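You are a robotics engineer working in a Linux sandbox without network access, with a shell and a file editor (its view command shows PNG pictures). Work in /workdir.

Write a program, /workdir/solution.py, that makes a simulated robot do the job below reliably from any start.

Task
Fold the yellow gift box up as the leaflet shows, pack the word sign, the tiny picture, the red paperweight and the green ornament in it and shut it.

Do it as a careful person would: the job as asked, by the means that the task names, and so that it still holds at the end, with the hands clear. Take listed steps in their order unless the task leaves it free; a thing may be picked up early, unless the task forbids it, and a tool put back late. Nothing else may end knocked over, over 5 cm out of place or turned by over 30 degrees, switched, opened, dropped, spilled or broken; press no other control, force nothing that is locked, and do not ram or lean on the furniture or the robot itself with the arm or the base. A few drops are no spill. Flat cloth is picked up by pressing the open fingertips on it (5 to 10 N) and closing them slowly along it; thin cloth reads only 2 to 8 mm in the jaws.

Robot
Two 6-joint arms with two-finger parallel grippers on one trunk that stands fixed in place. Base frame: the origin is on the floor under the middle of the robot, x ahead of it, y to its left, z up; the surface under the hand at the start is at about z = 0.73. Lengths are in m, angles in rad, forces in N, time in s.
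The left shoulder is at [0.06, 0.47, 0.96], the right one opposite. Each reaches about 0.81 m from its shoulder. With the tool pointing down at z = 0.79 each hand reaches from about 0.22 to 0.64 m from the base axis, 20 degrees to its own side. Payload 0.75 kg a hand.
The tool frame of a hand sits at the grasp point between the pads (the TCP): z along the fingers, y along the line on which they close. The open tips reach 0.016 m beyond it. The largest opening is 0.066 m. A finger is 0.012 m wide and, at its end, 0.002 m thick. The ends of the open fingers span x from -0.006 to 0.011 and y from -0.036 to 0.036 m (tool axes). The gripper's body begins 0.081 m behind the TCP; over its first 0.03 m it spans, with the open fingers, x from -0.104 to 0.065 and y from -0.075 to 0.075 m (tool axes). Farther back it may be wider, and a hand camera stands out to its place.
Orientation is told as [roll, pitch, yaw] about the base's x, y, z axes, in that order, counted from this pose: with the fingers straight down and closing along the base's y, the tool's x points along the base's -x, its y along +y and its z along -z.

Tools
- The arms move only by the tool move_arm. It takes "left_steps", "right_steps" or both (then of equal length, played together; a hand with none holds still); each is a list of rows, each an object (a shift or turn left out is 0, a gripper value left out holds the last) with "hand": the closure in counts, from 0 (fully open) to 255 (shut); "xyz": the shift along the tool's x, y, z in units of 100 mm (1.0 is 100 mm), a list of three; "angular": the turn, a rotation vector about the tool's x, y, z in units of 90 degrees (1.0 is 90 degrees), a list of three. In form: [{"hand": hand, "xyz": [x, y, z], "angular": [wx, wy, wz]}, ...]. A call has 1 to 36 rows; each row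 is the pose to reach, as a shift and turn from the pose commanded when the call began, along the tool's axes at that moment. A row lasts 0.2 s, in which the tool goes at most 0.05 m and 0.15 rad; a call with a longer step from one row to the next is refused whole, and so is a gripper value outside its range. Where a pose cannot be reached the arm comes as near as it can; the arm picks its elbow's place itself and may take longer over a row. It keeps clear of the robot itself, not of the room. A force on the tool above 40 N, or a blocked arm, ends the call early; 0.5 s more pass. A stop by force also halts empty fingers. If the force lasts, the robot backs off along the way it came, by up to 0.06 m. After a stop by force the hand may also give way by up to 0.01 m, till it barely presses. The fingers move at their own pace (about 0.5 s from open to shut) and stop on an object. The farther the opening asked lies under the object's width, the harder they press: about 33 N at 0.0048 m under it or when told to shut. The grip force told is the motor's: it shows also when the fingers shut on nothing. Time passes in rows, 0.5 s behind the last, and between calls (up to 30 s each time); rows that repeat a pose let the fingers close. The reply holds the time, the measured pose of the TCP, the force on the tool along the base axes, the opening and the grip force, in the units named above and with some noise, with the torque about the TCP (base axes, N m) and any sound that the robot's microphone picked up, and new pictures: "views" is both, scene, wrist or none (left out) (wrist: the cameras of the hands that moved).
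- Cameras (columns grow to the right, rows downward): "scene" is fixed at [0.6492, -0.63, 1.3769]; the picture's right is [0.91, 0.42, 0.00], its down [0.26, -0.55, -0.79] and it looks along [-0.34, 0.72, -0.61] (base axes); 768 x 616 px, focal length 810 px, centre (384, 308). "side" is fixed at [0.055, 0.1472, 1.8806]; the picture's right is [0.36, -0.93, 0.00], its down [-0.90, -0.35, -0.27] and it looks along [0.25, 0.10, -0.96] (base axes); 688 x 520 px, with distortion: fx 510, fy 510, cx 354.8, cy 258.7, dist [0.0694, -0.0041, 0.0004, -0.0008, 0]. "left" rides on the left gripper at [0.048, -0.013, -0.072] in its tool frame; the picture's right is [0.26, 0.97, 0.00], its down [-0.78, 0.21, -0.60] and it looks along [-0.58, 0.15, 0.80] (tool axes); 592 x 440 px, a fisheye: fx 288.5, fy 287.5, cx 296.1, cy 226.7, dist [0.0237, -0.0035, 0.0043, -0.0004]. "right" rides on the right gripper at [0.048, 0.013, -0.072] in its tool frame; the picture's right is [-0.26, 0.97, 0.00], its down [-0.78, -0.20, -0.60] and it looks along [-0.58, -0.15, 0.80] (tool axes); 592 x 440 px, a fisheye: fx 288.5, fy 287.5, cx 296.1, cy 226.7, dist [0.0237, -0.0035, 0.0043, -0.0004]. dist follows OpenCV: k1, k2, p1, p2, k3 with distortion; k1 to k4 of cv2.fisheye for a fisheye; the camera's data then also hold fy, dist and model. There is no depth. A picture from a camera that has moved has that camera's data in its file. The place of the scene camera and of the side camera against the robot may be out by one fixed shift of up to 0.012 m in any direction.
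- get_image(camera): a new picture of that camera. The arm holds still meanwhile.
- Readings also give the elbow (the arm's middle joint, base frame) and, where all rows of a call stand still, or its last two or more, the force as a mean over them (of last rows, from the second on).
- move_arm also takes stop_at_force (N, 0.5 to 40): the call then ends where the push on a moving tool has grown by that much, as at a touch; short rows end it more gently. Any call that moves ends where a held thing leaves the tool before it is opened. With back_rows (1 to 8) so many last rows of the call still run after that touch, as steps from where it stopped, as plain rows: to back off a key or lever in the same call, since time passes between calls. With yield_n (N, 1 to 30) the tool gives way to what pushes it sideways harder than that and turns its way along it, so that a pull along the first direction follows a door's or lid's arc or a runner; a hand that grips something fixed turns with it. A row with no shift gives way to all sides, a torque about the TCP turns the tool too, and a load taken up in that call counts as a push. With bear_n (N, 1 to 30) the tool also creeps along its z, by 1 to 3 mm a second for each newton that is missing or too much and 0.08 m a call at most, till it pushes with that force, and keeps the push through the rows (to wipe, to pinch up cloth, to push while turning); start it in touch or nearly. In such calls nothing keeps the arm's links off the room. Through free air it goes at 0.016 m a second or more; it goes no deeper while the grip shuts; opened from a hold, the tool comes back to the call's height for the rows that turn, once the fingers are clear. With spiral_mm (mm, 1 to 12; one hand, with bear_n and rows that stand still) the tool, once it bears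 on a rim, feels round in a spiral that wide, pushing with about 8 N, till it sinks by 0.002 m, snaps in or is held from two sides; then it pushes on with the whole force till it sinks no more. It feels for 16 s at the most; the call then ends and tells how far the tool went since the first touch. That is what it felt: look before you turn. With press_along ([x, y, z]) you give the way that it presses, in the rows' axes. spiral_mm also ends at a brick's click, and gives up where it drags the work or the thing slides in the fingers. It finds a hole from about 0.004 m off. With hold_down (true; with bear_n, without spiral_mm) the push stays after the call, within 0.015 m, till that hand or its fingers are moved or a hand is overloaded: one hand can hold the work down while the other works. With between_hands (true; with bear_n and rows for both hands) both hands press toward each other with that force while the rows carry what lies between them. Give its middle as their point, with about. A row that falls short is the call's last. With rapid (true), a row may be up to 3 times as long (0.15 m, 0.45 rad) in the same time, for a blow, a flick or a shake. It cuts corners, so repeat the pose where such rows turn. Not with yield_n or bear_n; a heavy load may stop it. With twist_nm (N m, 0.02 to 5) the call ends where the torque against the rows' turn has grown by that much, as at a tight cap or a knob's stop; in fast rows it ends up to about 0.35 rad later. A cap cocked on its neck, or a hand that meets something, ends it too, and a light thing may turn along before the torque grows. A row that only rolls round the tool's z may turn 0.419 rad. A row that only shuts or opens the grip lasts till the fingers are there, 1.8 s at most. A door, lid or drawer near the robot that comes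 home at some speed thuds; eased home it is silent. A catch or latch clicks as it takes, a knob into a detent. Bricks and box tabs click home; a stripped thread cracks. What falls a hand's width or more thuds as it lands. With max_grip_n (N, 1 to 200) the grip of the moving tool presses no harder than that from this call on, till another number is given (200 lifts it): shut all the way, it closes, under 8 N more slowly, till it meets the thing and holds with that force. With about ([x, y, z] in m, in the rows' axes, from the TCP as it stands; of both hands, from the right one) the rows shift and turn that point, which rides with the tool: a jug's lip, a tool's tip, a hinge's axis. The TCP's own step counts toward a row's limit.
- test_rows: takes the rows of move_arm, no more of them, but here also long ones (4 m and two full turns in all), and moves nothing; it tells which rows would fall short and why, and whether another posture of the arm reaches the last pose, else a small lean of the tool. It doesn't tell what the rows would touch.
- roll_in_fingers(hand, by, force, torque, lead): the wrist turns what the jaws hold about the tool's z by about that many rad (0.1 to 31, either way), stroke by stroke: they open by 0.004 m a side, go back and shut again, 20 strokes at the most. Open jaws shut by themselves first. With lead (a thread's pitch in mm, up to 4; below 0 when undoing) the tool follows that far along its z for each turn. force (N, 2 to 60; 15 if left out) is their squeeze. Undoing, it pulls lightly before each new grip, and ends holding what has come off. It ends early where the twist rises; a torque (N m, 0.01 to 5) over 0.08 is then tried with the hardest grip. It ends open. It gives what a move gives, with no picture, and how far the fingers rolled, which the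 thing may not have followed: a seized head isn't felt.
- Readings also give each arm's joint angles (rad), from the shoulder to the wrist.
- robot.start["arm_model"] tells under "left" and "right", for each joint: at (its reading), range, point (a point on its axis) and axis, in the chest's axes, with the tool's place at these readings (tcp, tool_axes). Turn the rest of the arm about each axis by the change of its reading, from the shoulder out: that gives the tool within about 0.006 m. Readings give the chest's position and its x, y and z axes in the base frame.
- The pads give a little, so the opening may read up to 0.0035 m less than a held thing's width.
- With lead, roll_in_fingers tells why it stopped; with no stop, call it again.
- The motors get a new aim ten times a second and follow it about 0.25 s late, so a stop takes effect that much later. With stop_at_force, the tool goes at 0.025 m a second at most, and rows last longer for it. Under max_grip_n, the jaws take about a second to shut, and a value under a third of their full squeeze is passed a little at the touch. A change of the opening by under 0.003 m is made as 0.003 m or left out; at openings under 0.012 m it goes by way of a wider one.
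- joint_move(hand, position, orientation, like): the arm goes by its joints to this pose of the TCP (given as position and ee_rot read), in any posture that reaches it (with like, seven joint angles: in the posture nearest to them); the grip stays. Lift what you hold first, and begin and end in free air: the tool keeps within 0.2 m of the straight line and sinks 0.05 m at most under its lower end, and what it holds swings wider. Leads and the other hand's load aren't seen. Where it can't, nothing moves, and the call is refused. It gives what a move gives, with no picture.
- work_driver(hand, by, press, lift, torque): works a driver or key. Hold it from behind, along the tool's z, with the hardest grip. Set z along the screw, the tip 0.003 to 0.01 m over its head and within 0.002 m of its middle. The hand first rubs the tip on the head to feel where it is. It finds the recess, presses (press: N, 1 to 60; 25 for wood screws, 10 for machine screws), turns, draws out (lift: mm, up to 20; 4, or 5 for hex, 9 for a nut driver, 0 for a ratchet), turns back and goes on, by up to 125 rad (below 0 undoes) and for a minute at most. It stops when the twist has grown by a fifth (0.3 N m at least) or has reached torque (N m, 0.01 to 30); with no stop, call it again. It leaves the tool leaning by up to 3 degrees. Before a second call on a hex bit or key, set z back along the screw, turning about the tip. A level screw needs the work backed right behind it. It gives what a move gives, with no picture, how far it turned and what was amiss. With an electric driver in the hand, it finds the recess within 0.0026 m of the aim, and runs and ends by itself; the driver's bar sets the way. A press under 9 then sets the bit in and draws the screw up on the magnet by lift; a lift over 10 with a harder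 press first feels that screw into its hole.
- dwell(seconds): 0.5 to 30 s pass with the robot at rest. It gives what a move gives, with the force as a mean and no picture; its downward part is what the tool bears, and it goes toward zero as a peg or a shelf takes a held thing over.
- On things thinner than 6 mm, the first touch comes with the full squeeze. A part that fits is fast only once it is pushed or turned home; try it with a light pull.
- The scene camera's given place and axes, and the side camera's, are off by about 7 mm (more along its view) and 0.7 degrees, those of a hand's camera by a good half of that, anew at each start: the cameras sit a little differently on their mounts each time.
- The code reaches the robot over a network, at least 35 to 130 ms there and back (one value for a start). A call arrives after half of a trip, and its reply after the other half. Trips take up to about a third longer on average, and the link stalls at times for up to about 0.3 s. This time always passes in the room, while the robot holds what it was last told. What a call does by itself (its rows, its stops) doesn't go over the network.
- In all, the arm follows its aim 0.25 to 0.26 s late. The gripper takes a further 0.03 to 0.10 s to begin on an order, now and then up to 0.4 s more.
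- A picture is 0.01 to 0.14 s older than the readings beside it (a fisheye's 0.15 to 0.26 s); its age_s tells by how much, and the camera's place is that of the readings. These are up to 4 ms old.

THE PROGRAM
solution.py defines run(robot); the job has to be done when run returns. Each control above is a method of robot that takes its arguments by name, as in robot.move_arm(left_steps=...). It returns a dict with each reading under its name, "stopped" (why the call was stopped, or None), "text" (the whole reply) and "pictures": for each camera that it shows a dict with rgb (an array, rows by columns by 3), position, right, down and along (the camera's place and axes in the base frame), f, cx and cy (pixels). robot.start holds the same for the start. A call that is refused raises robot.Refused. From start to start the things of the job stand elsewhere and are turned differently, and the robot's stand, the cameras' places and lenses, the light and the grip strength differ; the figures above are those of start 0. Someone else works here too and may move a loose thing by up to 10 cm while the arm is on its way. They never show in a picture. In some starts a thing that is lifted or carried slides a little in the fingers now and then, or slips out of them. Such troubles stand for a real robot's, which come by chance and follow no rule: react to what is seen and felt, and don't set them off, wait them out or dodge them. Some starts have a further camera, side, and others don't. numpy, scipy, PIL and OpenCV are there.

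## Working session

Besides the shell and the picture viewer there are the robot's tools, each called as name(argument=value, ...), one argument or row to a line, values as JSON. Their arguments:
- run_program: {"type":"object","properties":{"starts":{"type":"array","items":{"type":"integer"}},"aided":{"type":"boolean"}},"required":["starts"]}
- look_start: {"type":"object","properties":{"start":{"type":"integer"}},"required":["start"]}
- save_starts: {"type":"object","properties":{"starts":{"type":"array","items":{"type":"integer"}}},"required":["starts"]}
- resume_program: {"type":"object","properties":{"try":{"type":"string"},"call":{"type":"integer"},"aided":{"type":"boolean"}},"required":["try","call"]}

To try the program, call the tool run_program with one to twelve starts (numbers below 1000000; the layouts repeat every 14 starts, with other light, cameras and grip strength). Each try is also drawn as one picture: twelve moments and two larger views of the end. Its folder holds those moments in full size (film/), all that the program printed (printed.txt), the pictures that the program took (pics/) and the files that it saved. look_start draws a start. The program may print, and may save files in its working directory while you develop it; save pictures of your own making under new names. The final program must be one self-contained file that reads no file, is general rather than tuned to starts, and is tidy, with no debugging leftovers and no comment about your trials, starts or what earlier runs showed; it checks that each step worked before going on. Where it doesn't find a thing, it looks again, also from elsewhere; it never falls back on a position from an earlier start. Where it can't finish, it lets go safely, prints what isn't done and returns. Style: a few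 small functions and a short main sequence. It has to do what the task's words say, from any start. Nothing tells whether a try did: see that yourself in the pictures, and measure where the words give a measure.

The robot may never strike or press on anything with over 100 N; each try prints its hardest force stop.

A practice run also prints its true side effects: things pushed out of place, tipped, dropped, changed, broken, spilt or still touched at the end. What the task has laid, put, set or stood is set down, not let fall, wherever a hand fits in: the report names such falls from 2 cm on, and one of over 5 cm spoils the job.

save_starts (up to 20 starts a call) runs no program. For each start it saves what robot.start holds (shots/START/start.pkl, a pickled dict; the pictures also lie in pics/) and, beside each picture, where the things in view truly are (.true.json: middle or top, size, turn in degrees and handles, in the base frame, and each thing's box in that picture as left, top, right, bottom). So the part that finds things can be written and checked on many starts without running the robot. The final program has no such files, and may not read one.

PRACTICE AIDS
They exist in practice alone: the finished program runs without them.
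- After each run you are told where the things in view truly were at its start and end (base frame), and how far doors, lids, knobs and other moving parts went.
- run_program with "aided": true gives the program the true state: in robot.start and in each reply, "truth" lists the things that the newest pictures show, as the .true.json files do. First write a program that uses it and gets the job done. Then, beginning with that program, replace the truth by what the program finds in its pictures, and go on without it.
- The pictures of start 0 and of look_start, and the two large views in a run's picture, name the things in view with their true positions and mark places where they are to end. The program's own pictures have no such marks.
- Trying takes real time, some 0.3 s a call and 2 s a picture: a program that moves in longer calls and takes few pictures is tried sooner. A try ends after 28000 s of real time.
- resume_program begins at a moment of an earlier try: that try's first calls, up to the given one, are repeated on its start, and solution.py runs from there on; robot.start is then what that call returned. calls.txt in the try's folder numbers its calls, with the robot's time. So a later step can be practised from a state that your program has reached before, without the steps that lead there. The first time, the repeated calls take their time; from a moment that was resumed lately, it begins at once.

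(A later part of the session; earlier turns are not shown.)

```bash
cd /workdir; ls; wc -l src/*.py; cat src/p1*.py src/p2*.py
```

```text
__pycache__
box.py
build.py
calls.py
core.py
dev.py
dev2.py
dry.py
geo.py
item.py
lay.py
lib.py
lifttest.py
mont.py
off.py
old
ops.py
ov.py
ov2.py
pack.py
pics
plot.py
rig.py
runs
scan.py
scan2.py
see.py
shots
sol_tuck.py
solution.py
src
start0
t10.py
t5.py
t6.py
t7.py
t8.py
t9.py
tables.pkl
track.py
  130 src/p1.py
  237 src/p2.py
  131 src/p3.py
  264 src/p4.py
   81 src/p5.py
  268 src/p6.py
  193 src/p7.py
   23 src/p9.py
 1327 total
"""Folds the gift box as its leaflet shows, packs the four gifts in it and shuts it.

Poses are 4x4 matrices in the base frame, in m. Points on the box, the gifts and the fingers are in mm,
and crease angles in degrees. The box's frame lies under the middle of its base, with y towards the lid.
"""
import re
from collections import namedtuple
from itertools import product

import cv2
import numpy as np
from numpy.linalg import inv, norm
from scipy.ndimage import distance_transform_edt, gaussian_filter, gaussian_filter1d, map_coordinates, maximum_filter1d
from scipy.spatial import cKDTree
from scipy.spatial.transform import Rotation

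X, Y, Z = np.eye(3)
TABLE = 0.73


class Trouble(Exception):
    """Something did not go as planned."""


# ---------------------------------------------------------------- geometry

def sin(degrees):
    return np.sin(np.radians(degrees))


def cos(degrees):
    return np.cos(np.radians(degrees))


def unit(v):
    return np.asarray(v, float) / norm(v)


def turn(axis, degrees):
    """The rotation about a unit axis."""
    K = np.array([[0, -axis[2], axis[1]], [axis[2], 0, -axis[0]], [-axis[1], axis[0], 0]])
    return np.eye(3) + sin(degrees) * K + (1 - cos(degrees)) * K @ K


def rotvec(R):
    return Rotation.from_matrix(R).as_rotvec()


def pose(position, axes=np.eye(3)):
    T = np.eye(4)
    T[:3, :3], T[:3, 3] = axes, position
    return T


def twist(six):
    return pose(six[:3], Rotation.from_rotvec(six[3:]).as_matrix())


def apply(T, points):
    return np.asarray(points) @ T[:3, :3].T + T[:3, 3]


def moved(T, mm):
    return pose(np.asarray(mm) / 1000) @ T


def backed(T, mm):
    """The tool's pose drawn back along its fingers."""
    return moved(T, -T[:3, 2] * mm)


def blend(A, B, share):
    step = Rotation.from_rotvec(share * rotvec(A[:3, :3].T @ B[:3, :3])).as_matrix()
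    return pose(A[:3, 3] * (1 - share) + B[:3, 3] * share, A[:3, :3] @ step)


def gap(A, B):
    """The distance (m) and the angle (rad) between two poses."""
    return norm(A[:3, 3] - B[:3, 3]), norm(rotvec(A[:3, :3].T @ B[:3, :3]))


def aim(fingers, back):
    """Tool axes with the fingers along one direction and the hand's bulky side towards another."""
    z = unit(fingers)
    x = -unit(back - (back @ z) * z)
    return np.array([x, np.cross(z, x), z]).T


def lean(way, tilt, back=None):
    """Tool axes with the fingers tilted from straight down towards a level direction."""
    return aim(unit(way) * sin(tilt) - Z * cos(tilt), way if back is None else back)


def block(*spans, step=12):
    """Points on the faces of a cuboid."""
    axes = [np.linspace(low, high, int((high - low) / step) + 2) for low, high in spans]
    points = np.stack(np.meshgrid(*axes), -1).reshape(-1, 3)
    return points[((points == points.min(0)) | (points == points.max(0))).any(1)]


def cloud(*parts):
    return cKDTree(np.vstack([np.zeros(3), *parts]))


def distance(things, points):
    """How near (mm, 60 at the most) the points come to a cloud."""
    return min(things.query(points, distance_upper_bound=0.06)[0].min(), 0.06) * 1000


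class Frame:
    """A frame that lies on the table."""

    def __init__(self, x, y, yaw):
        self.x, self.y, self.yaw = x, y, yaw
        self.T = pose([x, y, TABLE], turn(Z, yaw))

    def point(self, mm):
        return apply(self.T, np.asarray(mm) / 1000)

    def way(self, v):
        return self.T[:3, :3] @ v

    def local(self, points):
        return apply(inv(self.T), points) * 1000

    def tool(self, mm, axes, finger):
        """The tool's pose, with these axes, that puts a point of the fingers at a point of the frame."""
        return self.T @ pose((np.asarray(mm) - axes @ finger) / 1000, axes)


# ---------------------------------------------------------------- the arms

HANDS = {'left': -1, 'right': 1}
DOWN = np.diag([-1.0, 1, -1])
OPEN = 66
TIP = np.array([0, 0, 16.0])
LIMITS = np.array([[-3.1, 3.1], [-1.8, 1.25], [0.45, 3.1], [-3.1, 3.1], [0.03, 2.2], [-3.1, 3.1]])
STIFFNESS = np.array([70, 280, 330, 32, 130, 30.0])  # N m per rad
# How far the joints stay behind their orders (rad), as a constant and per m of reach.
SAG = np.array([[0, 22, -13, 0, 8, 0], [0, -60, 35, 0, -20, 0]]) / 1000
DEADBAND = np.array([[1.4, 3.5, 7.5, 3.7, 3.2, 1.5], [0, 23, 0, 0, 0, 0]]) / 1000
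# The robot's own shelf lies behind this x and below this z.
SHELF = 0.175, 0.85
FINGER = np.array([(x * (6 + 21 * min(t, 1)), y, 16 - 64 * t) for t in np.arange(0, 1.45, 0.12)
                   for x in (-1, 0, 1) for y in (4 * min(t, 1), 2 + 26 * min(t, 1))])
PALM = np.vstack([block((-22, 18), (-77, 77), (-100, -75)), block((-40, 22), (-32, 32), (-230, -100), step=16),
                  block((-120, -40), (-23, 23), (-140, -96), step=16), block((18, 65), (-22, 22), (-95, -70), step=16)])
FOREARM = np.array([(cos(a), sin(a)) for a in range(0, 360, 45)]) * 0.03


def wrapped(angle):
    return (angle + np.pi) % (2 * np.pi) - np.pi


def toe(axes, across=0.0):
    """The lowest point of the shut fingertips, or of the one whose inner face is that far from the middle."""
    return np.array([-6 * np.clip(axes[2, 0] * 20, -1, 1), across or -2 * np.clip(axes[2, 1] * 5, -1, 1), 16])


def fingertip(axes, way, opening):
    """The tip of the finger that lies towards a direction."""
    return np.array([0, opening / 2 * np.sign(axes[:, 1] @ way), 16])


class Arm:
    """One arm: its shape, its errors, where it is, and what it must be told to get somewhere."""

    def __init__(self, name, reply):
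        self.name, self.side = name, HANDS[name]
        self.shoulder = np.array([0.06, -0.47 * self.side, 0.96])
        self.offset, self.mount = np.zeros((2, 6))  # errors of the joints' readings and of the camera's place
        self.bias, self.sag, self.heading, self.load = np.zeros((4, 6))
        self.read(reply)
        self.command, self.goal, self.grip, self.astray = self.reading, self.q, OPEN, False

    def read(self, reply):
        name = self.name
        self.reading = pose(reply[name + '_position'], Rotation.from_euler('xyz', reply[name + '_ee_rot']).as_matrix() @ DOWN)
        self.opening = reply[name + '_opening'] * 1000
        self.q = np.delete(reply[name + '_joint angles'], 2)
        try:
            finer = self.joints(self.reading, self.q)
        except Trouble:
            return
        if np.abs(finer - self.q).max() < 0.01:
            self.q = finer

    def chain(self, q):
        """The tool's pose at these joint angles, a point on each joint's axis, and the axes."""
        place, R, points, axes = self.shoulder, np.eye(3), [], []
        roll = Z * self.side
        for axis, angle, link in zip((roll, Y, Y, roll, Y, roll), np.degrees(q), (0 * Z, X * 0.06 + Z * 0.3, Z * 0.3, 0 * Z, 0 * Z, Z * 0.2)):
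            points.append(place)
            axes.append(R @ axis)
            R = R @ turn(axis, angle)
            place = place + R @ link
        return pose(place, R), np.array(points), np.array(axes)

    def joints(self, T, near=None):
        """The joint angles that give a pose."""
        wrist = T[:3, 3] - 0.2 * T[:3, 2] - self.shoulder
        far, upper, bend = norm(wrist), np.hypot(0.06, 0.3), np.arctan2(0.06, 0.3)
        if far > upper + 0.299:
            raise Trouble('the %s hand does not reach' % self.name)
        swing = np.arctan2(wrist[1], wrist[0])
        lift = np.arctan2(norm(wrist[:2]), wrist[2]) - np.arccos((upper ** 2 + far ** 2 - 0.09) / (2 * upper * far)) - bend
        elbow = np.pi - np.arccos((upper ** 2 + 0.09 - far ** 2) / (0.6 * upper)) + bend
        M = (turn(Z, np.degrees(swing)) @ turn(Y, np.degrees(lift + elbow))).T @ T[:3, :3]
        first, pitch, last = np.arctan2(M[1, 2], M[0, 2]), np.arccos(np.clip(M[2, 2], -1, 1)), np.arctan2(M[2, 1], -M[2, 0])
        postures = [np.array([self.side * swing, lift, elbow, self.side * wrapped(first + flip), pitch * np.cos(flip),
                              self.side * wrapped(last + flip)]) for flip in (0, np.pi)]
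        return postures[0] if near is None else min(postures, key=lambda q: np.abs(wrapped(q - near)).sum())

    @property
    def pose(self):
        return self.chain(self.q + self.offset)[0]

    def point(self, finger):
        return apply(self.pose, np.asarray(finger) / 1000)

    def hull(self, q=None, opening=None):
        """Points on both fingers, the palm and the forearm; as they stand now, unless told otherwise."""
        T, points, axes = self.chain(self.q + self.offset if q is None else q)
        finger = FINGER + Y * (self.opening if opening is None else opening) / 2
        forearm = np.linspace(points[2], points[3], 14)[:, None] + FOREARM @ [axes[2], np.cross(axes[2], axes[3])]
        return [apply(T, part / 1000) for part in (finger, finger * (1, -1, 1), PALM)] + [forearm.reshape(-1, 3)]

    def sweep(self, poses, opening):
        """The arm's hulls at the poses, and the room (mm) left to its limits, the table and the shelf."""
        try:
            Q = np.array([self.joints(T) for T in poses])
        except Trouble:
            return None, -np.inf
        slack = min((Q - LIMITS[:, 0]).min(), (LIMITS[:, 1] - Q).min(), 1.5 - np.abs(np.diff(Q, axis=0)).max(initial=0))
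        if slack < 0:
            return None, -np.inf
        hulls = np.array([np.vstack(self.hull(q, opening)) for q in Q])
        shelf = np.maximum(hulls[..., 0] - SHELF[0], hulls[..., 2] - SHELF[1]).min()
        return hulls, min(slack * 150, shelf * 1000, (hulls[:, 2 * len(FINGER):, 2].min() - TABLE) * 1000)

    def orders(self, poses, forces=None, finger=TIP):
        """Joint orders that take the true tool through the poses while a point of the fingers exerts the forces."""
        q, before, orders = self.q if forces is None else self.goal, self.load, []
        for i, T in enumerate(poses):
            last, q = q, self.joints(T, q + self.offset) - self.offset
            _, points, axes = self.chain(q)
            if forces is None:
                self.load = before * max(0, 1 - (i + 1) / min(3, len(poses)))
            else:
                self.load = np.cross(axes, apply(T, finger / 1000) - points) @ forces[i] / STIFFNESS
            reach = np.array([1, norm((points[4] - points[0])[:2])])
            self.heading = np.clip(self.heading + (q - last) / 0.0012, -1, 1)
            self.sag = reach @ SAG + self.bias
            orders.append(q + self.load + self.sag + self.heading * (reach @ DEADBAND))
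        self.goal = q
        return orders

    def row(self, T):
        step = inv(self.command) @ T
        return dict(hand=int(round(255 * (1 - self.grip / OPEN))), xyz=(step[:3, 3] * 10).tolist(),
                    angular=(rotvec(step[:3, :3]) / (np.pi / 2)).tolist())


class Rig:
    """Moves both arms."""

    def __init__(self, robot):
        self.robot, self.heard, self.slipped = robot, '', False
        self.left, self.right = self.arms = [Arm(name, robot.start) for name in HANDS]

    def other(self, arm):
        return self.right if arm is self.left else self.left

    def call(self, control, **arguments):
        try:
            reply = getattr(self.robot, control)(**arguments)
        except self.robot.Refused as refusal:
            raise Trouble('a move was refused: %s' % refusal)
        self.heard += ' '.join(re.findall('heard: .*', reply['text']))
        if control != 'get_image':
            for arm in self.arms:
                arm.read(reply)
        return reply

    def play(self, orders, **options):
        """Sends joint orders, {arm: [q, ...]}, as rows."""
        rows, last = [], {arm: arm.command for arm in orders}
        for i in range(max(map(len, orders.values()))):
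            new = {arm: arm.chain(Q[min(i, len(Q) - 1)])[0] for arm, Q in orders.items()}
            count = int(max(max(np.divide(gap(last[arm], new[arm]), (0.048, 0.145))) for arm in orders)) + 1
            rows += [{arm: blend(last[arm], new[arm], (k + 1) / count) for arm in orders} for k in range(count)]
            last = new
        while rows:
            sent, rows = rows[:36], rows[36:]
            reply = self.call('move_arm', **{arm.name + '_steps': [arm.row(row[arm]) for row in sent] for arm in orders}, **options)
            for arm in orders:
                arm.command = sent[-1][arm]
            rows = self.unplayed(reply, sent) + rows

    def unplayed(self, reply, sent):
        """The rows that are to be sent again because a call ended early."""
        if 'out of reach' in reply['text']:
            for arm in sent[0]:
                arm.command, arm.load, arm.astray = arm.chain(arm.q + arm.sag)[0], np.zeros(6), True
            raise Trouble('a hand fell short')
        if not reply['stopped']:
            return []
        for arm in self.arms:
            if arm in sent[0]:
                arm.command, arm.load = arm.reading, np.zeros(6)
            else:
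                arm.astray = True
        if 'left the tool' not in reply['stopped']:
            raise Trouble('a hand was stopped by force')
        self.slipped = True
        rest = sent[int(re.search(r'row (\d+)', reply['stopped']).group(1)) - 1:]
        return [{arm: blend(arm.command, T, share) for arm, T in rest[0].items()} for share in (0.33, 0.67)] + rest

    def go(self, arm, *poses, step=15, grip=None, rest=1, free=True, **options):
        """Moves along straight lines, step mm to a row. Where the hand ends free, the miss corrects later orders."""
        path = [arm.pose]
        for T in poses:
            last = path[-1]
            count = max(1, int(np.ceil(max(np.divide(gap(last, T), (step / 1000, min(0.1, step * 0.008)))) - 1e-6)))
            path += [blend(last, T, (i + 1) / count) for i in range(count)]
        if step > 6:
            path[-1:] = [blend(*path[-2:], share) for share in (0.6, 0.9, 1)]
        if grip is not None:
            arm.grip = min(grip, OPEN)
        start, Q = arm.q, arm.orders(path[1:])
        self.play({arm: Q + Q[-1:] * rest}, **options)
        miss = arm.goal - arm.q
        if free and rest and np.abs(miss).max() < 0.03:
            arm.bias = arm.bias + miss * np.where(np.abs(arm.q - start) > 0.004, 0.45, 0.15)

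    def bear(self, arm, poses, forces, finger=TIP, **options):
        """Moves a row to a pose, with the forces."""
        Q = arm.orders(poses, forces, finger)
        self.play({arm: Q + Q[-1:]}, **options)

    def regain(self, arm):
        """Gives an arm whose command is in doubt a known one again."""
        arm.astray = False
        self.call('joint_move', hand=arm.name, position=arm.command[:3, 3].tolist(), like=np.insert(arm.q, 2, 0).tolist(),
                  orientation=Rotation.from_matrix(arm.command[:3, :3] @ DOWN).as_euler('xyz').tolist())

    def wait(self, seconds):
        self.call('dwell', seconds=seconds)


class Strut:
    """A hand that keeps its place along one direction by pushing as hard as that takes."""

    def __init__(self, arm, finger, way):
        self.arm, self.finger, self.way, self.force, self.target = arm, finger, way, 0.0, None

    def orders(self, T, extra=0):
        self.target = apply(T, self.finger / 1000)
        return self.arm.orders([T] * 3, [self.way * self.force + extra] * 3, self.finger)

    def learn(self):
        _, points, axes = self.arm.chain(self.arm.q)
        place = self.arm.point(self.finger)
        give = ((np.cross(axes, place - points) @ self.way) ** 2 / STIFFNESS).sum()
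        self.force = np.clip(self.force + 0.8 * ((self.target - place) @ self.way) / give, 0, 14)
```

```bash
cd /workdir; cat src/p3*.py src/p4*.py src/p5*.py
```

```text
# ---------------------------------------------------------------- the box

CARD = 3.0
Panel = namedtuple('Panel', 'parent crease way outline')


def make_panels():
    """The flat blank: each panel's parent, a point of its crease, the way it extends from there, and its outline."""
    middle = {
        'base': (None, (0, 0), Y, [(85.5, -70.6), (85.5, 70.6)]),
        'front': ('base', (0, -70.6), -Y, [(85.5, -70.6), (85.5, -109.5)]),
        'top': ('front', (0, -109.5), -Y, [(82.5, -109.5), (82.3, -116.4)]),
        'inner': ('top', (0, -116.4), -Y, [(82.3, -116.4), (81.3, -154.9), (65.5, -154.9), (63, -157.4), (31.5, -157.4), (29, -154.9)]),
        'back': ('base', (0, 70.6), Y, [(85.5, 70.6), (85.5, 109.7)]),
        'lid': ('back', (0, 109.7), Y, [(81.2, 109.7), (81.2, 241)]),
        'tuck': ('lid', (0, 241), Y, [(76.2, 241), (65.3, 273)])}
    paired = {
        'side': ('base', (85.5, 0), X, [(85.5, -67.2), (125, -67.2), (125, 67.2), (85.5, 67.2)]),
        'front ear': ('%s side', (0, -67.2), -Y, [(88.5, -67.2), (88.5, -117.9), (113.6, -117.9), (123, -97), (123, -67.2)]),
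        'back ear': ('%s side', (0, 67.2), Y, [(88.5, 67.2), (88.5, 114.4), (113.2, 114.4), (123, 94), (123, 67.2)]),
        'wing': ('lid', (81.2, 0), X, [(81.2, 115), (90.8, 118.5), (100.1, 128.2), (107.1, 139.4), (112.5, 151.5), (112.5, 223.4), (81.2, 235.7)])}
    panels = {name: Panel(parent, np.array([*crease, CARD / 2]), way, np.array(half + [(-x, y) for x, y in half[::-1]]))
              for name, (parent, crease, way, half) in middle.items()}
    for (hand, s), (name, (parent, crease, way, outline)) in product(HANDS.items(), paired.items()):
        panels[hand + ' ' + name] = Panel(parent.replace('%s', hand), np.array([*crease, CARD / 2]) * (s, 1, 1), way * (s, 1, 1),
                                          np.array(outline) * (s, 1))
    return panels


PANELS = make_panels()
NAMES = list(PANELS)


def make_edges():
    """Points on all edges of both faces: their panel, place, direction, way into the panel, and crease (-1 on a cut edge)."""
    rows = []
    for name, panel in PANELS.items():
        spin = np.sign(cv2.contourArea(np.float32(panel.outline), True))
        for a, b in zip(panel.outline, np.roll(panel.outline, -1, 0)):
            along = np.r_[unit(b - a), 0]
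            for p in np.linspace(a, b, 2 * int(np.ceil(norm(b - a) / 4)) + 1)[1::2]:
                joined = [other for other in NAMES if other != name
                          and cv2.pointPolygonTest(np.float32(PANELS[other].outline), tuple(p), True) > -0.2]
                crease = NAMES.index(name if joined[0] == panel.parent else joined[0]) if joined else -1
                rows += [(NAMES.index(name), (*p, z), along, spin * np.cross(Z, along), crease) for z in (0, CARD)]
    return [np.array(column) for column in zip(*rows)]


OWNER, FLAT, ALONG, INWARD, CREASE = make_edges()
STENCILS = [cv2.erode(cv2.fillPoly(np.zeros((600, 600), np.uint8), [np.int32((panel.outline + 300) * 8 + 0.5)], 1, shift=3),
                      np.ones((2, 2), np.uint8)) for panel in PANELS.values()]


def folded(angles):
    """Where each panel is (mm, box frame) at these crease angles."""
    places = {'base': np.eye(4)}
    for name in NAMES[1:]:
        parent, crease, way, _ = PANELS[name]
        R = turn(np.cross(way, Z), angles.get(name, 0))
        places[name] = places[parent] @ pose(crease - R @ crease, R)
    return places


def side_of(name):
    return HANDS.get(name.split()[0], 0)


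class Box(Frame):
    """Where the box lies and how far each of its creases is folded."""

    def __init__(self, x, y, yaw, angles):
        super().__init__(x, y, yaw)
        self.angles = {**dict.fromkeys(NAMES, 0), **angles}

    def bent(self, angles):
        return Box(self.x, self.y, self.yaw, {**self.angles, **angles})

    def at(self, x, y, yaw):
        return Box(x, y, yaw, self.angles)

    def edges(self, shift=0.0):
        """The edge points, shifted along their edges, and which of them show as edges."""
        places = np.array(list(folded(self.angles).values()))[OWNER]
        bend = np.array([self.angles[name] for name in NAMES] + [0])[CREASE]
        flat = FLAT + shift * ALONG + INWARD * (FLAT[:, 2] / 2 * np.tan(np.radians(np.clip(bend, 0, 120)) / 2))[:, None]
        return self.point(np.einsum('nij,nj->ni', places[:, :3, :3], flat) + places[:, :3, 3]), (CREASE < 0) | (bend > 25)

    def faces(self):
        """The outlines of both faces of each panel."""
        return [self.point(apply(M, np.insert(panel.outline, 2, z, 1)))
                for M, panel in zip(folded(self.angles).values(), PANELS.values()) for z in (0, CARD)]

    def standing(self, spared=()):
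        """Points on what stands up from the table, leaving out the spared panels."""
        points = self.edges()[0]
        return points[(points[:, 2] > TABLE + 0.012) & ~np.isin(OWNER, [NAMES.index(name) for name in spared])]

    def in_sight(self, eye, points):
        """Which of the points no panel hides from the eye."""
        seen = np.ones(len(points), bool)
        for M, stencil in zip(folded(self.angles).values(), STENCILS):
            start, ends = apply(inv(M), self.local(points)), apply(inv(M), self.local(eye))
            t = (CARD / 2 - start[:, 2]) / (ends[2] - start[:, 2] + 1e-9)
            u, v = np.clip((start + t[:, None] * (ends - start))[:, :2] + 300.5, 0, 599).astype(int).T
            seen &= ~((t > 0) & (t < 1) & (stencil[v, u] > 0))
        return seen

    def tipped(self, y, degrees):
        """The move that tips the box about its line at y, so that the other end rises."""
        T = self.T @ pose(Y * y / 1000)
        return T @ pose(0, turn(X, -np.sign(y) * degrees)) @ inv(T)


class Flap:
    """A flap whose parent lies on the table, seen at one place along its crease."""

    def __init__(self, name, along):
        panel = PANELS[name]
        self.inward, self.along = -panel.way, np.abs(np.cross(Z, panel.way))
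        self.crease = panel.crease + self.along * along
        self.length = ((panel.outline - panel.crease[:2]) @ panel.way[:2]).max()

    def out(self, angle):
        """The way from the crease to the free edge."""
        return Z * sin(angle) - self.inward * cos(angle)

    def under(self, angle, radius):
        """A point of the face that lay on the table."""
        return self.crease + self.out(angle) * radius - self.out(angle + 90) * CARD / 2


# ---------------------------------------------------------------- seeing the box

def sample(image, uv, outside=0.0):
    if image.ndim == 3:
        return np.stack([sample(layer, uv, outside) for layer in np.moveaxis(image, -1, 0)], -1)
    return map_coordinates(image, [uv[..., 1], uv[..., 0]], order=1, cval=outside)


def painted(shape, polygons):
    image = np.zeros(shape, np.uint8)
    for polygon in polygons:
        cv2.fillPoly(image, [np.int32(np.clip(polygon, -3e3, 3e3) * 8 + 0.5)], 1, shift=3)
    return image


def convex(points):
    return cv2.convexHull(np.float32(points))[:, 0]


def square(size):
    return np.ones((size, size), np.uint8)


class View:
    """A picture. In it, card is 1 on yellow card, -1 off it and 0 where it is too dark; clear is 0 on the robot's hands."""

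    def __init__(self, picture, arms, arm=None):
        self.picture, self.arm = picture, arm
        u, _, v = np.linalg.svd(np.array([picture['right'], picture['down'], picture['along']]).T)
        self.told = pose(picture['position'], u @ v)
        if arm:
            self.q, self.held = arm.q, inv(arm.reading) @ self.told
        self.smooth = gaussian_filter(np.float32(picture['rgb']), (0.7, 0.7, 0))
        self.mark_hands(arms)
        self.mark_card()
        self.mark_tones()

    def camera(self, errors=None):
        if not self.arm:
            return self.told
        offset, mount = (self.arm.offset, self.arm.mount) if errors is None else errors
        return self.arm.chain(self.q + offset)[0] @ twist(mount) @ self.held

    def project(self, points, camera=None):
        x, y, z = np.moveaxis(apply(inv(self.camera() if camera is None else camera), points), -1, 0)
        picture, k = self.picture, self.picture.get('dist')
        if picture.get('model') == 'fisheye':
            r = np.hypot(x, y) + 1e-12
            angle = np.minimum(np.arctan2(r, z), 1.75)
            u, v = np.array([x, y]) * angle * np.polyval([*k[::-1], 1], angle ** 2) / r
        else:
            u, v = np.array([x, y]) / np.maximum(z, 1e-3)
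            if k is not None:
                u, v = np.array([u, v]) * np.polyval([k[4], k[1], k[0], 1], np.minimum(u * u + v * v, 2))
        return np.stack([picture['cx'] + picture['f'] * u, picture['cy'] + picture.get('fy', picture['f']) * v], -1)

    def mark_hands(self, arms):
        ahead = inv(self.camera())
        parts = [part[apply(ahead, part)[:, 2] > 0.005] for arm in arms for part in arm.hull()[:2 if arm is self.arm else 4]]
        hidden = painted(self.smooth.shape[:2], [convex(self.project(part)) for part in parts if len(part)])
        self.clear = 1.0 - cv2.dilate(hidden, square(13))

    def mark_card(self):
        red, green, blue = np.moveaxis(self.smooth + 8, -1, 0)
        self.yellow, warm = np.log(green / blue), np.log(red / green)
        tint = self.yellow - warm
        bright = tint[green > 0.75 * np.percentile(green, 90)]
        wood = np.median(np.r_[0.1, bright[(bright > 0) & (bright < 0.27)]])
        card = np.median(np.r_[0.6, bright[bright > wood + 0.12]])
        self.card = np.where((tint > wood + np.clip(0.45 * (card - wood), 0.07, 0.22)) & (warm > -0.1), 1.0, -1.0) * (green > 62)
        near = cv2.dilate(np.uint8(self.card > 0), square(11)) * self.clear
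        light = np.log(self.smooth + 20)
        self.slopes = [np.stack(np.gradient(layer)[::-1], -1) * near[..., None]
                       for layer in (light[..., 1] / 0.025, (light[..., 1] - light[..., 2]) / 0.02)]

    def mark_tones(self):
        """Redness, blueness and brightness, with the table's wood as the standard."""
        red, green, blue = np.moveaxis(np.log(self.smooth + 12), -1, 0)
        tones = np.stack([red - green, blue - green, green], -1)
        wood = (self.card < 0) & (red > blue) & (np.abs(red - green - 0.1) < 0.2)
        wood &= green >= np.median(np.r_[0, green[wood]])
        self.tones = tones - np.median(np.vstack([tones[wood], (0.14, -0.2, 5.3)]), 0) + (0.14, -0.2, 0)

    def outline(self):
        """Points on the outline of the card, and their outward normals."""
        slope = np.stack(np.gradient(self.yellow)[::-1], -1)
        size = norm(slope, axis=-1)
        v, u = np.nonzero((size > 0.02) & (self.card != 0))
        p, n, peak = np.c_[u, v], -slope[v, u] / size[v, u, None], size[v, u]
        before, after = sample(size, p - n), sample(size, p + n)
        keep = (peak >= before) & (peak > after) & (sample(self.card, p - 3 * n) > 0.9)
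        keep &= (sample(self.card, p + 3 * n) < -0.9) & (sample(self.card, p + 5 * n) < -0.9)
        p = p + n * (0.5 * (before - after) / np.minimum(before - 2 * peak + after, -1e-6))[:, None]
        return p[keep][::3], n[keep][::3]

    def cover(self, box):
        return painted(self.card.shape, [self.project(face) for face in box.faces()]).astype(float)

    def edges(self, box):
        """The edge points of the box that should show: their numbers, pixels and normals."""
        points, real = box.edges()
        uv = self.project(points)
        along = self.project(box.edges(1.0)[0]) - uv
        size = norm(along, axis=1)
        index = np.nonzero(real & box.in_sight(self.camera()[:3, 3], points) & (sample(self.clear, uv) > 0.5) & (size > 0.15))[0]
        return index, uv[index], along[index, ::-1] * (1, -1) / size[index, None]

    def evidence(self, uv, normals, reach):
        """How much each pixel along the normals looks like an edge, from 0 to 1."""
        line = uv[:, None] + np.arange(-reach, reach + 1)[:, None] * normals[:, None]
        size = np.sqrt(sum((sample(slope, line) * normals[:, None]).sum(-1) ** 2 for slope in self.slopes))
        return (size / np.hypot(1, maximum_filter1d(size, 7))) ** 2

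    def support(self, box):
        """How much the picture bears out each edge point that should show, from 0 to 1."""
        return self.evidence(*self.edges(box)[1:], 4)[:, 3:6].max(1)


def ground(cell):
    x, y = np.meshgrid(np.arange(-0.1, 0.95, cell), np.arange(-0.65, 0.75, cell))
    return np.stack([x, y, np.full_like(x, TABLE)], -1)


def search(box, views, yaws):
    """The place, anywhere on the table, where the box best covers the card in the views."""
    grid, best = ground(0.005), (-np.inf, box)
    seen = [np.float32(sample(view.card * view.clear, view.project(grid))) for view in views]
    for yaw in yaws:
        score, faces = 0, box.at(box.x, box.y, yaw).faces()
        for view, card in zip(views, seen):
            eye = view.camera()[:3, 3]
            shadows = [eye + (face - eye) * (TABLE - eye[2]) / np.minimum(face[:, 2:] - eye[2], -0.03) for face in faces]
            shape = painted((131, 131), [(shadow[:, :2] - (box.x, box.y)) / 0.005 + 65 for shadow in shadows])
            score = score + cv2.filter2D(card, -1, np.float32(shape), borderType=cv2.BORDER_CONSTANT)
        if score.max() > best[0]:
            best = score.max(), box.at(*grid.reshape(-1, 3)[score.argmax(), :2], yaw)
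    return best[1]


def pair_outlines(box, view, found, radius):
    """Matches points found on the card's outline with edge points of the box: their numbers, the pixels and the normals."""
    index, uv, normals = view.edges(box)
    cover = view.cover(box)
    ahead, behind = (sample(cover, uv + s * normals, 1) for s in (2, -2))
    outer = (np.minimum(ahead, behind) < 0.3) & (np.abs(ahead - behind) > 0.5)
    normals = (normals * np.sign(behind - ahead)[:, None])[outer]
    reach = 2.5 * radius + 8
    miss, k = cKDTree(np.c_[uv[outer], normals * reach]).query(np.c_[found[0], found[1] * reach])
    return index[outer][k[miss < reach]], found[0][miss < reach], normals[k[miss < reach]]


def calibrate(box, views, arms, radii):
    """Fits the flat blank's place and the arms' errors to its outline in the views. Gives it and the share of points that fit."""
    sigma = np.r_[0.01, 0.01, 3, ([0.01, 0.02, 0.02, 0.04, 0.04, 0.04] + [0.004] * 3 + [0.007] * 3) * len(arms)]
    mean = np.r_[box.x, box.y, box.yaw, np.zeros(12 * len(arms))]
    x = np.r_[0, 0, 0, np.ravel([(arm.offset, arm.mount) for arm in arms])] / sigma
    outlines = [view.outline() for view in views]

    def unpack(x):
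        values = mean + x * sigma
        return box.at(*values[:3]), dict(zip(arms, values[3:].reshape(-1, 2, 6)))

    def misses(x):
        blank, errors = unpack(x)
        points = blank.edges()[0]
        return np.concatenate([((view.project(points[index], view.camera(errors[view.arm])) - uv) * normals).sum(1)
                               for view, (index, uv, normals) in zip(views, pairs)])

    for radius in radii:
        pairs = [pair_outlines(unpack(x)[0], view, found, radius) for view, found in zip(views, outlines)]
        for _ in range(3):
            r = misses(x)
            J = np.array([misses(x + 1e-3 * step) - r for step in np.eye(len(x))]).T / 1e-3
            weight = 1 / (1 + (2 * r / radius) ** 2) / (1.5 * radius) ** 2
            x = x - np.linalg.solve(J.T @ (J * weight[:, None]) + np.eye(len(x)), J.T @ (weight * r) + x)
        for arm, errors in unpack(x)[1].items():
            arm.offset, arm.mount = errors
    good = np.abs(misses(x)) < 1.5
    return unpack(x)[0], good.sum() / max(len(good), 100 * len(views))


def track(box, views, creases=(), spreads=(1, 0.5, 0.15)):
    """The place near the box's, and the angles of these creases, that put its edges best on those in the views."""
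    sigma = np.r_[0.012, 0.012, 3, [12] * len(creases)]
    mean = np.r_[box.x, box.y, box.yaw, [box.angles[name] for name in creases]]
    x, random = np.zeros(len(sigma)), np.random.default_rng(0)

    def made(x):
        values = mean + x * sigma
        return box.at(*values[:3]).bent(dict(zip(creases, values[3:])))

    for spread in spreads:
        reach, nudged = int(8 + 50 * spread), np.array([made(x + 0.02 * step).edges()[0] for step in np.eye(len(x))])
        shown = [(view, *view.edges(made(x))) for view in views]
        J = np.hstack([((view.project(nudged[:, index]) - uv) * normals).sum(-1) / 0.02 for view, index, uv, normals in shown])
        evidence = np.vstack([view.evidence(uv, normals, reach) for view, _, uv, normals in shown])
        centre, scatter = np.zeros(len(x)), np.eye(len(x)) * spread ** 2
        for blur in np.geomspace(max(5 * spread, 1), 0.7, 7):
            steps = random.multivariate_normal(centre, scatter, 600)
            table = np.pad(gaussian_filter1d(evidence, blur), ((0, 0), (1, 1)))
            score = table[np.arange(len(table)), np.clip(steps @ J + reach + 1.5, 0, 2 * reach + 2).astype(int)].sum(1)
            best = steps[np.argsort(2 / blur * ((x + steps) ** 2).sum(1) - score)[:40]]
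            centre, scatter = best.mean(0), np.cov(best.T) * 1.3 + 1e-6 * np.eye(len(x))
        x = x + centre
    return made(x)


def agreement(box, views):
    """How well the box explains the views: its edges lie on edges, and it covers the card."""
    return sum((view.support(box) - 0.4).sum() + (view.cover(box) * view.card * view.clear).sum() / 120 for view in views)


def certainty(box, views):
    """The share of the box's edges that the views bear out."""
    support = np.concatenate([view.support(box) for view in views])
    return support.sum() / max(len(support), 200)


def recognise(box, views, creases):
    """The box's place near where it was, and the angles of these creases, as the views show them."""
    box = track(box, views)
    for name in creases:
        angles = range(-54 if 'ear' in name else -6, 121, 6)
        box = max([box] + [box.bent({name: angle}) for angle in angles], key=lambda guess: agreement(guess, views))
    return track(box, views, creases, (0.5, 0.15))


class Table:
    """The table from above: its top, the board with the gifts, and points on that and on anything tall."""

    def __init__(self, views):
        self.grid, layers = ground(0.005), []
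        for view in views:
            uv, rays = view.project(self.grid), apply(inv(view.camera()), self.grid)
            shown = (sample(view.clear, uv) > 0.5) & (rays[..., 2] > 0.42 * norm(rays, axis=-1))
            layers.append(np.ma.array(sample(view.tones, uv), mask=np.dstack([~shown] * 3)))
        _, blue, light = np.moveaxis(np.ma.median(np.ma.stack(layers), 0).filled(-9), -1, 0)
        top = max(self.patches((blue < -0.12) & (light > -0.6)), key=np.count_nonzero, default=light > -9)
        inside = (self.depth(top) > 7) & (self.grid[..., 0] > SHELF[0] + 0.03)
        tall = self.patches(inside & (blue > -0.12) & (light > -0.35))
        board = min(self.patches(inside & (light < -0.4)), key=lambda patch: abs(patch.sum() - 1700), default=top & False)
        self.margin, self.free, self.board = self.depth(top), -self.depth(np.any([board, *tall], 0)), self.grid[board]
        self.low = [self.board + Z * 0.008, self.grid[self.depth(board) > 17] + Z * 0.033]
        self.tall = [self.grid[patch & (self.depth(patch) < 6)][::2] + Z * z for patch in tall for z in np.arange(0, 0.33, 0.012)]

    @staticmethod
    def patches(mask):
        """The larger connected parts of a mask, filled out to convex ones."""
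        count, labels = cv2.connectedComponents(cv2.morphologyEx(np.uint8(mask), cv2.MORPH_OPEN, square(3)))
        parts = [np.argwhere(labels == k)[:, ::-1] for k in range(1, count)]
        return [painted(mask.shape, [convex(part)]) > 0 for part in parts if len(part) > 150]

    @staticmethod
    def depth(patch):
        """How far (mm) each cell lies inside a patch; below zero outside it."""
        return 5 * (distance_transform_edt(patch) - distance_transform_edt(~patch))

    def room_for(self, box):
        """The room (mm) that the box has there, from the table's edge, the things on it and the shelf."""
        corners = box.point(np.insert(PANELS['base'].outline, 2, 0, 1))
        rooms = [sample(layer, (points - self.grid[0, 0])[:, :2] / 0.005).min() for layer, points in ((self.margin, corners), (self.free, box.edges()[0]))]
        return min(*rooms, (box.standing()[:, 0].min(initial=1) - SHELF[0] + 0.015) * 1000)


# ---------------------------------------------------------------- seeing the gifts

Gift = namedtuple('Gift', 'length width height symmetry slot parts')
TONES = dict(red=(0.77, -0.09, -0.98), green=(-0.44, -0.37, -0.39), blue=(-0.18, 0.26, -0.59), white=(0.05, -0.08, -0.15),
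             brown=(0.21, -0.15, -0.97), black=(-0.1, -0.13, -0.88), tan=(0.22, -0.33, -0.44), shade=(0.22, -0.31, -0.81))
BOARD = 9.0


def lump(colour, x, y, foot, top, low, high, corners=4):
    """A part of a gift: its colour and its corners, from its half sizes at the foot and at the top."""
    angles = np.arange(0.5, corners) * 360 / corners
    ring = np.c_[cos(angles), sin(angles)] / cos(180 / corners)
    return colour, np.vstack([np.insert(ring * size + (x, y), 2, z, 1) for size, z in ((foot, low), (top, high))])


GIFTS = {
    'word sign': Gift(84, 26, 22, 180, (-21, -31), [lump('brown', 0, 0, (42, 13), (42, 13), 0, 12)]
                      + [lump('white', x, 0, 9, 6.5, 12, 22) for x in (-28.5, -9.5, 9.5, 28.5)]),
    'tiny picture': Gift(52, 52, 19, 180, (-22, 24), [lump('tan', 0, 0, 26, 26, 0, 19), lump('shade', 0, 0, 21, 21, 18, 19)]
                         + [lump('white' if x == y else 'blue', x, y, 8, 6.5, 10, 16) for x, y in product((-9.5, 9.5), repeat=2)]),
    'red paperweight': Gift(36, 36, 24, 90, (45, -26), [lump('red', 0, 0, 18, 13.5, 0, 24)]),
    'green ornament': Gift(46, 46, 22, 15, (36, 28), [lump('green', 0, 0, 23, 23, 0, 12, 24), lump('black', 0, 0, 9, 6.5, 12, 22)])}


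class Place(Frame):
    """Where a gift stands, how high (mm) its foot is, and how well a picture bore that out, from 0 to 1."""

    def __init__(self, x, y, yaw=0, floor=BOARD, score=0):
        super().__init__(x, y, yaw)
        self.floor, self.score = floor, score

    def solid(self, gift):
        """Points on the edges and faces of the gift."""
        return self.point(np.vstack([np.linspace(a, b, 12) for _, corners in gift.parts for a, b in product(corners[::1 + len(corners) // 24], repeat=2)])
                          + Z * self.floor)


def stencil(gift, yaw, eye, cell, half):
    """The gift as it is seen from the eye (mm from its foot): 1 around it, and from 2 on its colours."""
    colours, labels = list(dict(gift.parts)), np.zeros((2 * half + 1,) * 2, np.uint8)
    for colour, corners in gift.parts:
        corners = corners @ turn(Z, yaw).T
        corners = eye + (corners - eye) * (15 - eye[2]) / (corners[:, 2:] - eye[2])
        labels[painted(labels.shape, [convex(corners[:, :2] / cell + half)]) > 0] = 2 + colours.index(colour)
    return labels + ((cv2.distanceTransform(np.uint8(labels == 0), cv2.DIST_L2, 3) * cell <= 6) & (labels == 0))


def match(view, gift, near, reach, cell, yaws):
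    """The place within reach (mm) of another where the gift best explains the view, and the tone around it."""
    frame, half, weights = Frame(near.x, near.y, 0), int(64 / cell), (1, 1, 0.25)
    steps = np.arange(-half - int(reach / cell), half + int(reach / cell) + 1) * cell
    grid = frame.point(np.stack(np.broadcast_arrays(steps, steps[:, None], near.floor + 15), -1))
    uv = view.project(grid)
    shown = sample(view.clear, uv) > 0.5
    tones = sample(view.tones, uv) * shown[..., None]
    image, best = np.float32(np.dstack([tones, tones ** 2 @ weights, shown])), (Place(near.x, near.y), np.zeros(3))
    expected = np.array([TONES[colour] for colour in dict(gift.parts)])[:, None, None]
    for yaw in yaws:
        labels = stencil(gift, yaw, frame.local(view.camera()[:3, 3]) - Z * near.floor, cell, half)
        sums = np.array([cv2.filter2D(image, -1, np.float32(labels == k))[half:-half, half:-half] for k in range(1, len(expected) + 2)])
        counts, whole = sums[..., 4] + 1, sums.sum(0)
        means, size = sums[..., :3] / counts[..., None], counts.sum(0)
        plain = whole[..., :3] ** 2 @ weights / size
        explained = ((means ** 2 @ weights * counts).sum(0) - plain) / (whole[..., 3] - plain + 0.02 * size)
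        off = (((means[1:] - expected) / (0.45, 0.45, 1.2)) ** 2).sum(-1).mean(0)
        score = explained * np.exp(-off / 2) * np.minimum(1, size / np.count_nonzero(labels) / 0.8)
        at = np.unravel_index(score.argmax(), score.shape)
        if score[at] > best[0].score:
            best = Place(*grid[half:, half:][at][:2], yaw, near.floor, score[at]), means[0][at]
    return best


def spot_gift(view, gift, near, reach):
    """Finds a gift within reach (mm) of a place. The tone around it tells whether it stands on card, wood or the board."""
    place, (_, blue, light) = match(view, gift, near, reach, 2, range(0, gift.symmetry, 15))
    place.floor = CARD if blue < -0.42 else 0 if light > -0.35 else BOARD
    for reach, cell, step in ((12, 1, 4), (4, 0.5, 1.5)):
        place = match(view, gift, place, reach, cell, place.yaw + step * np.arange(-2, 3))[0]
    return place
```

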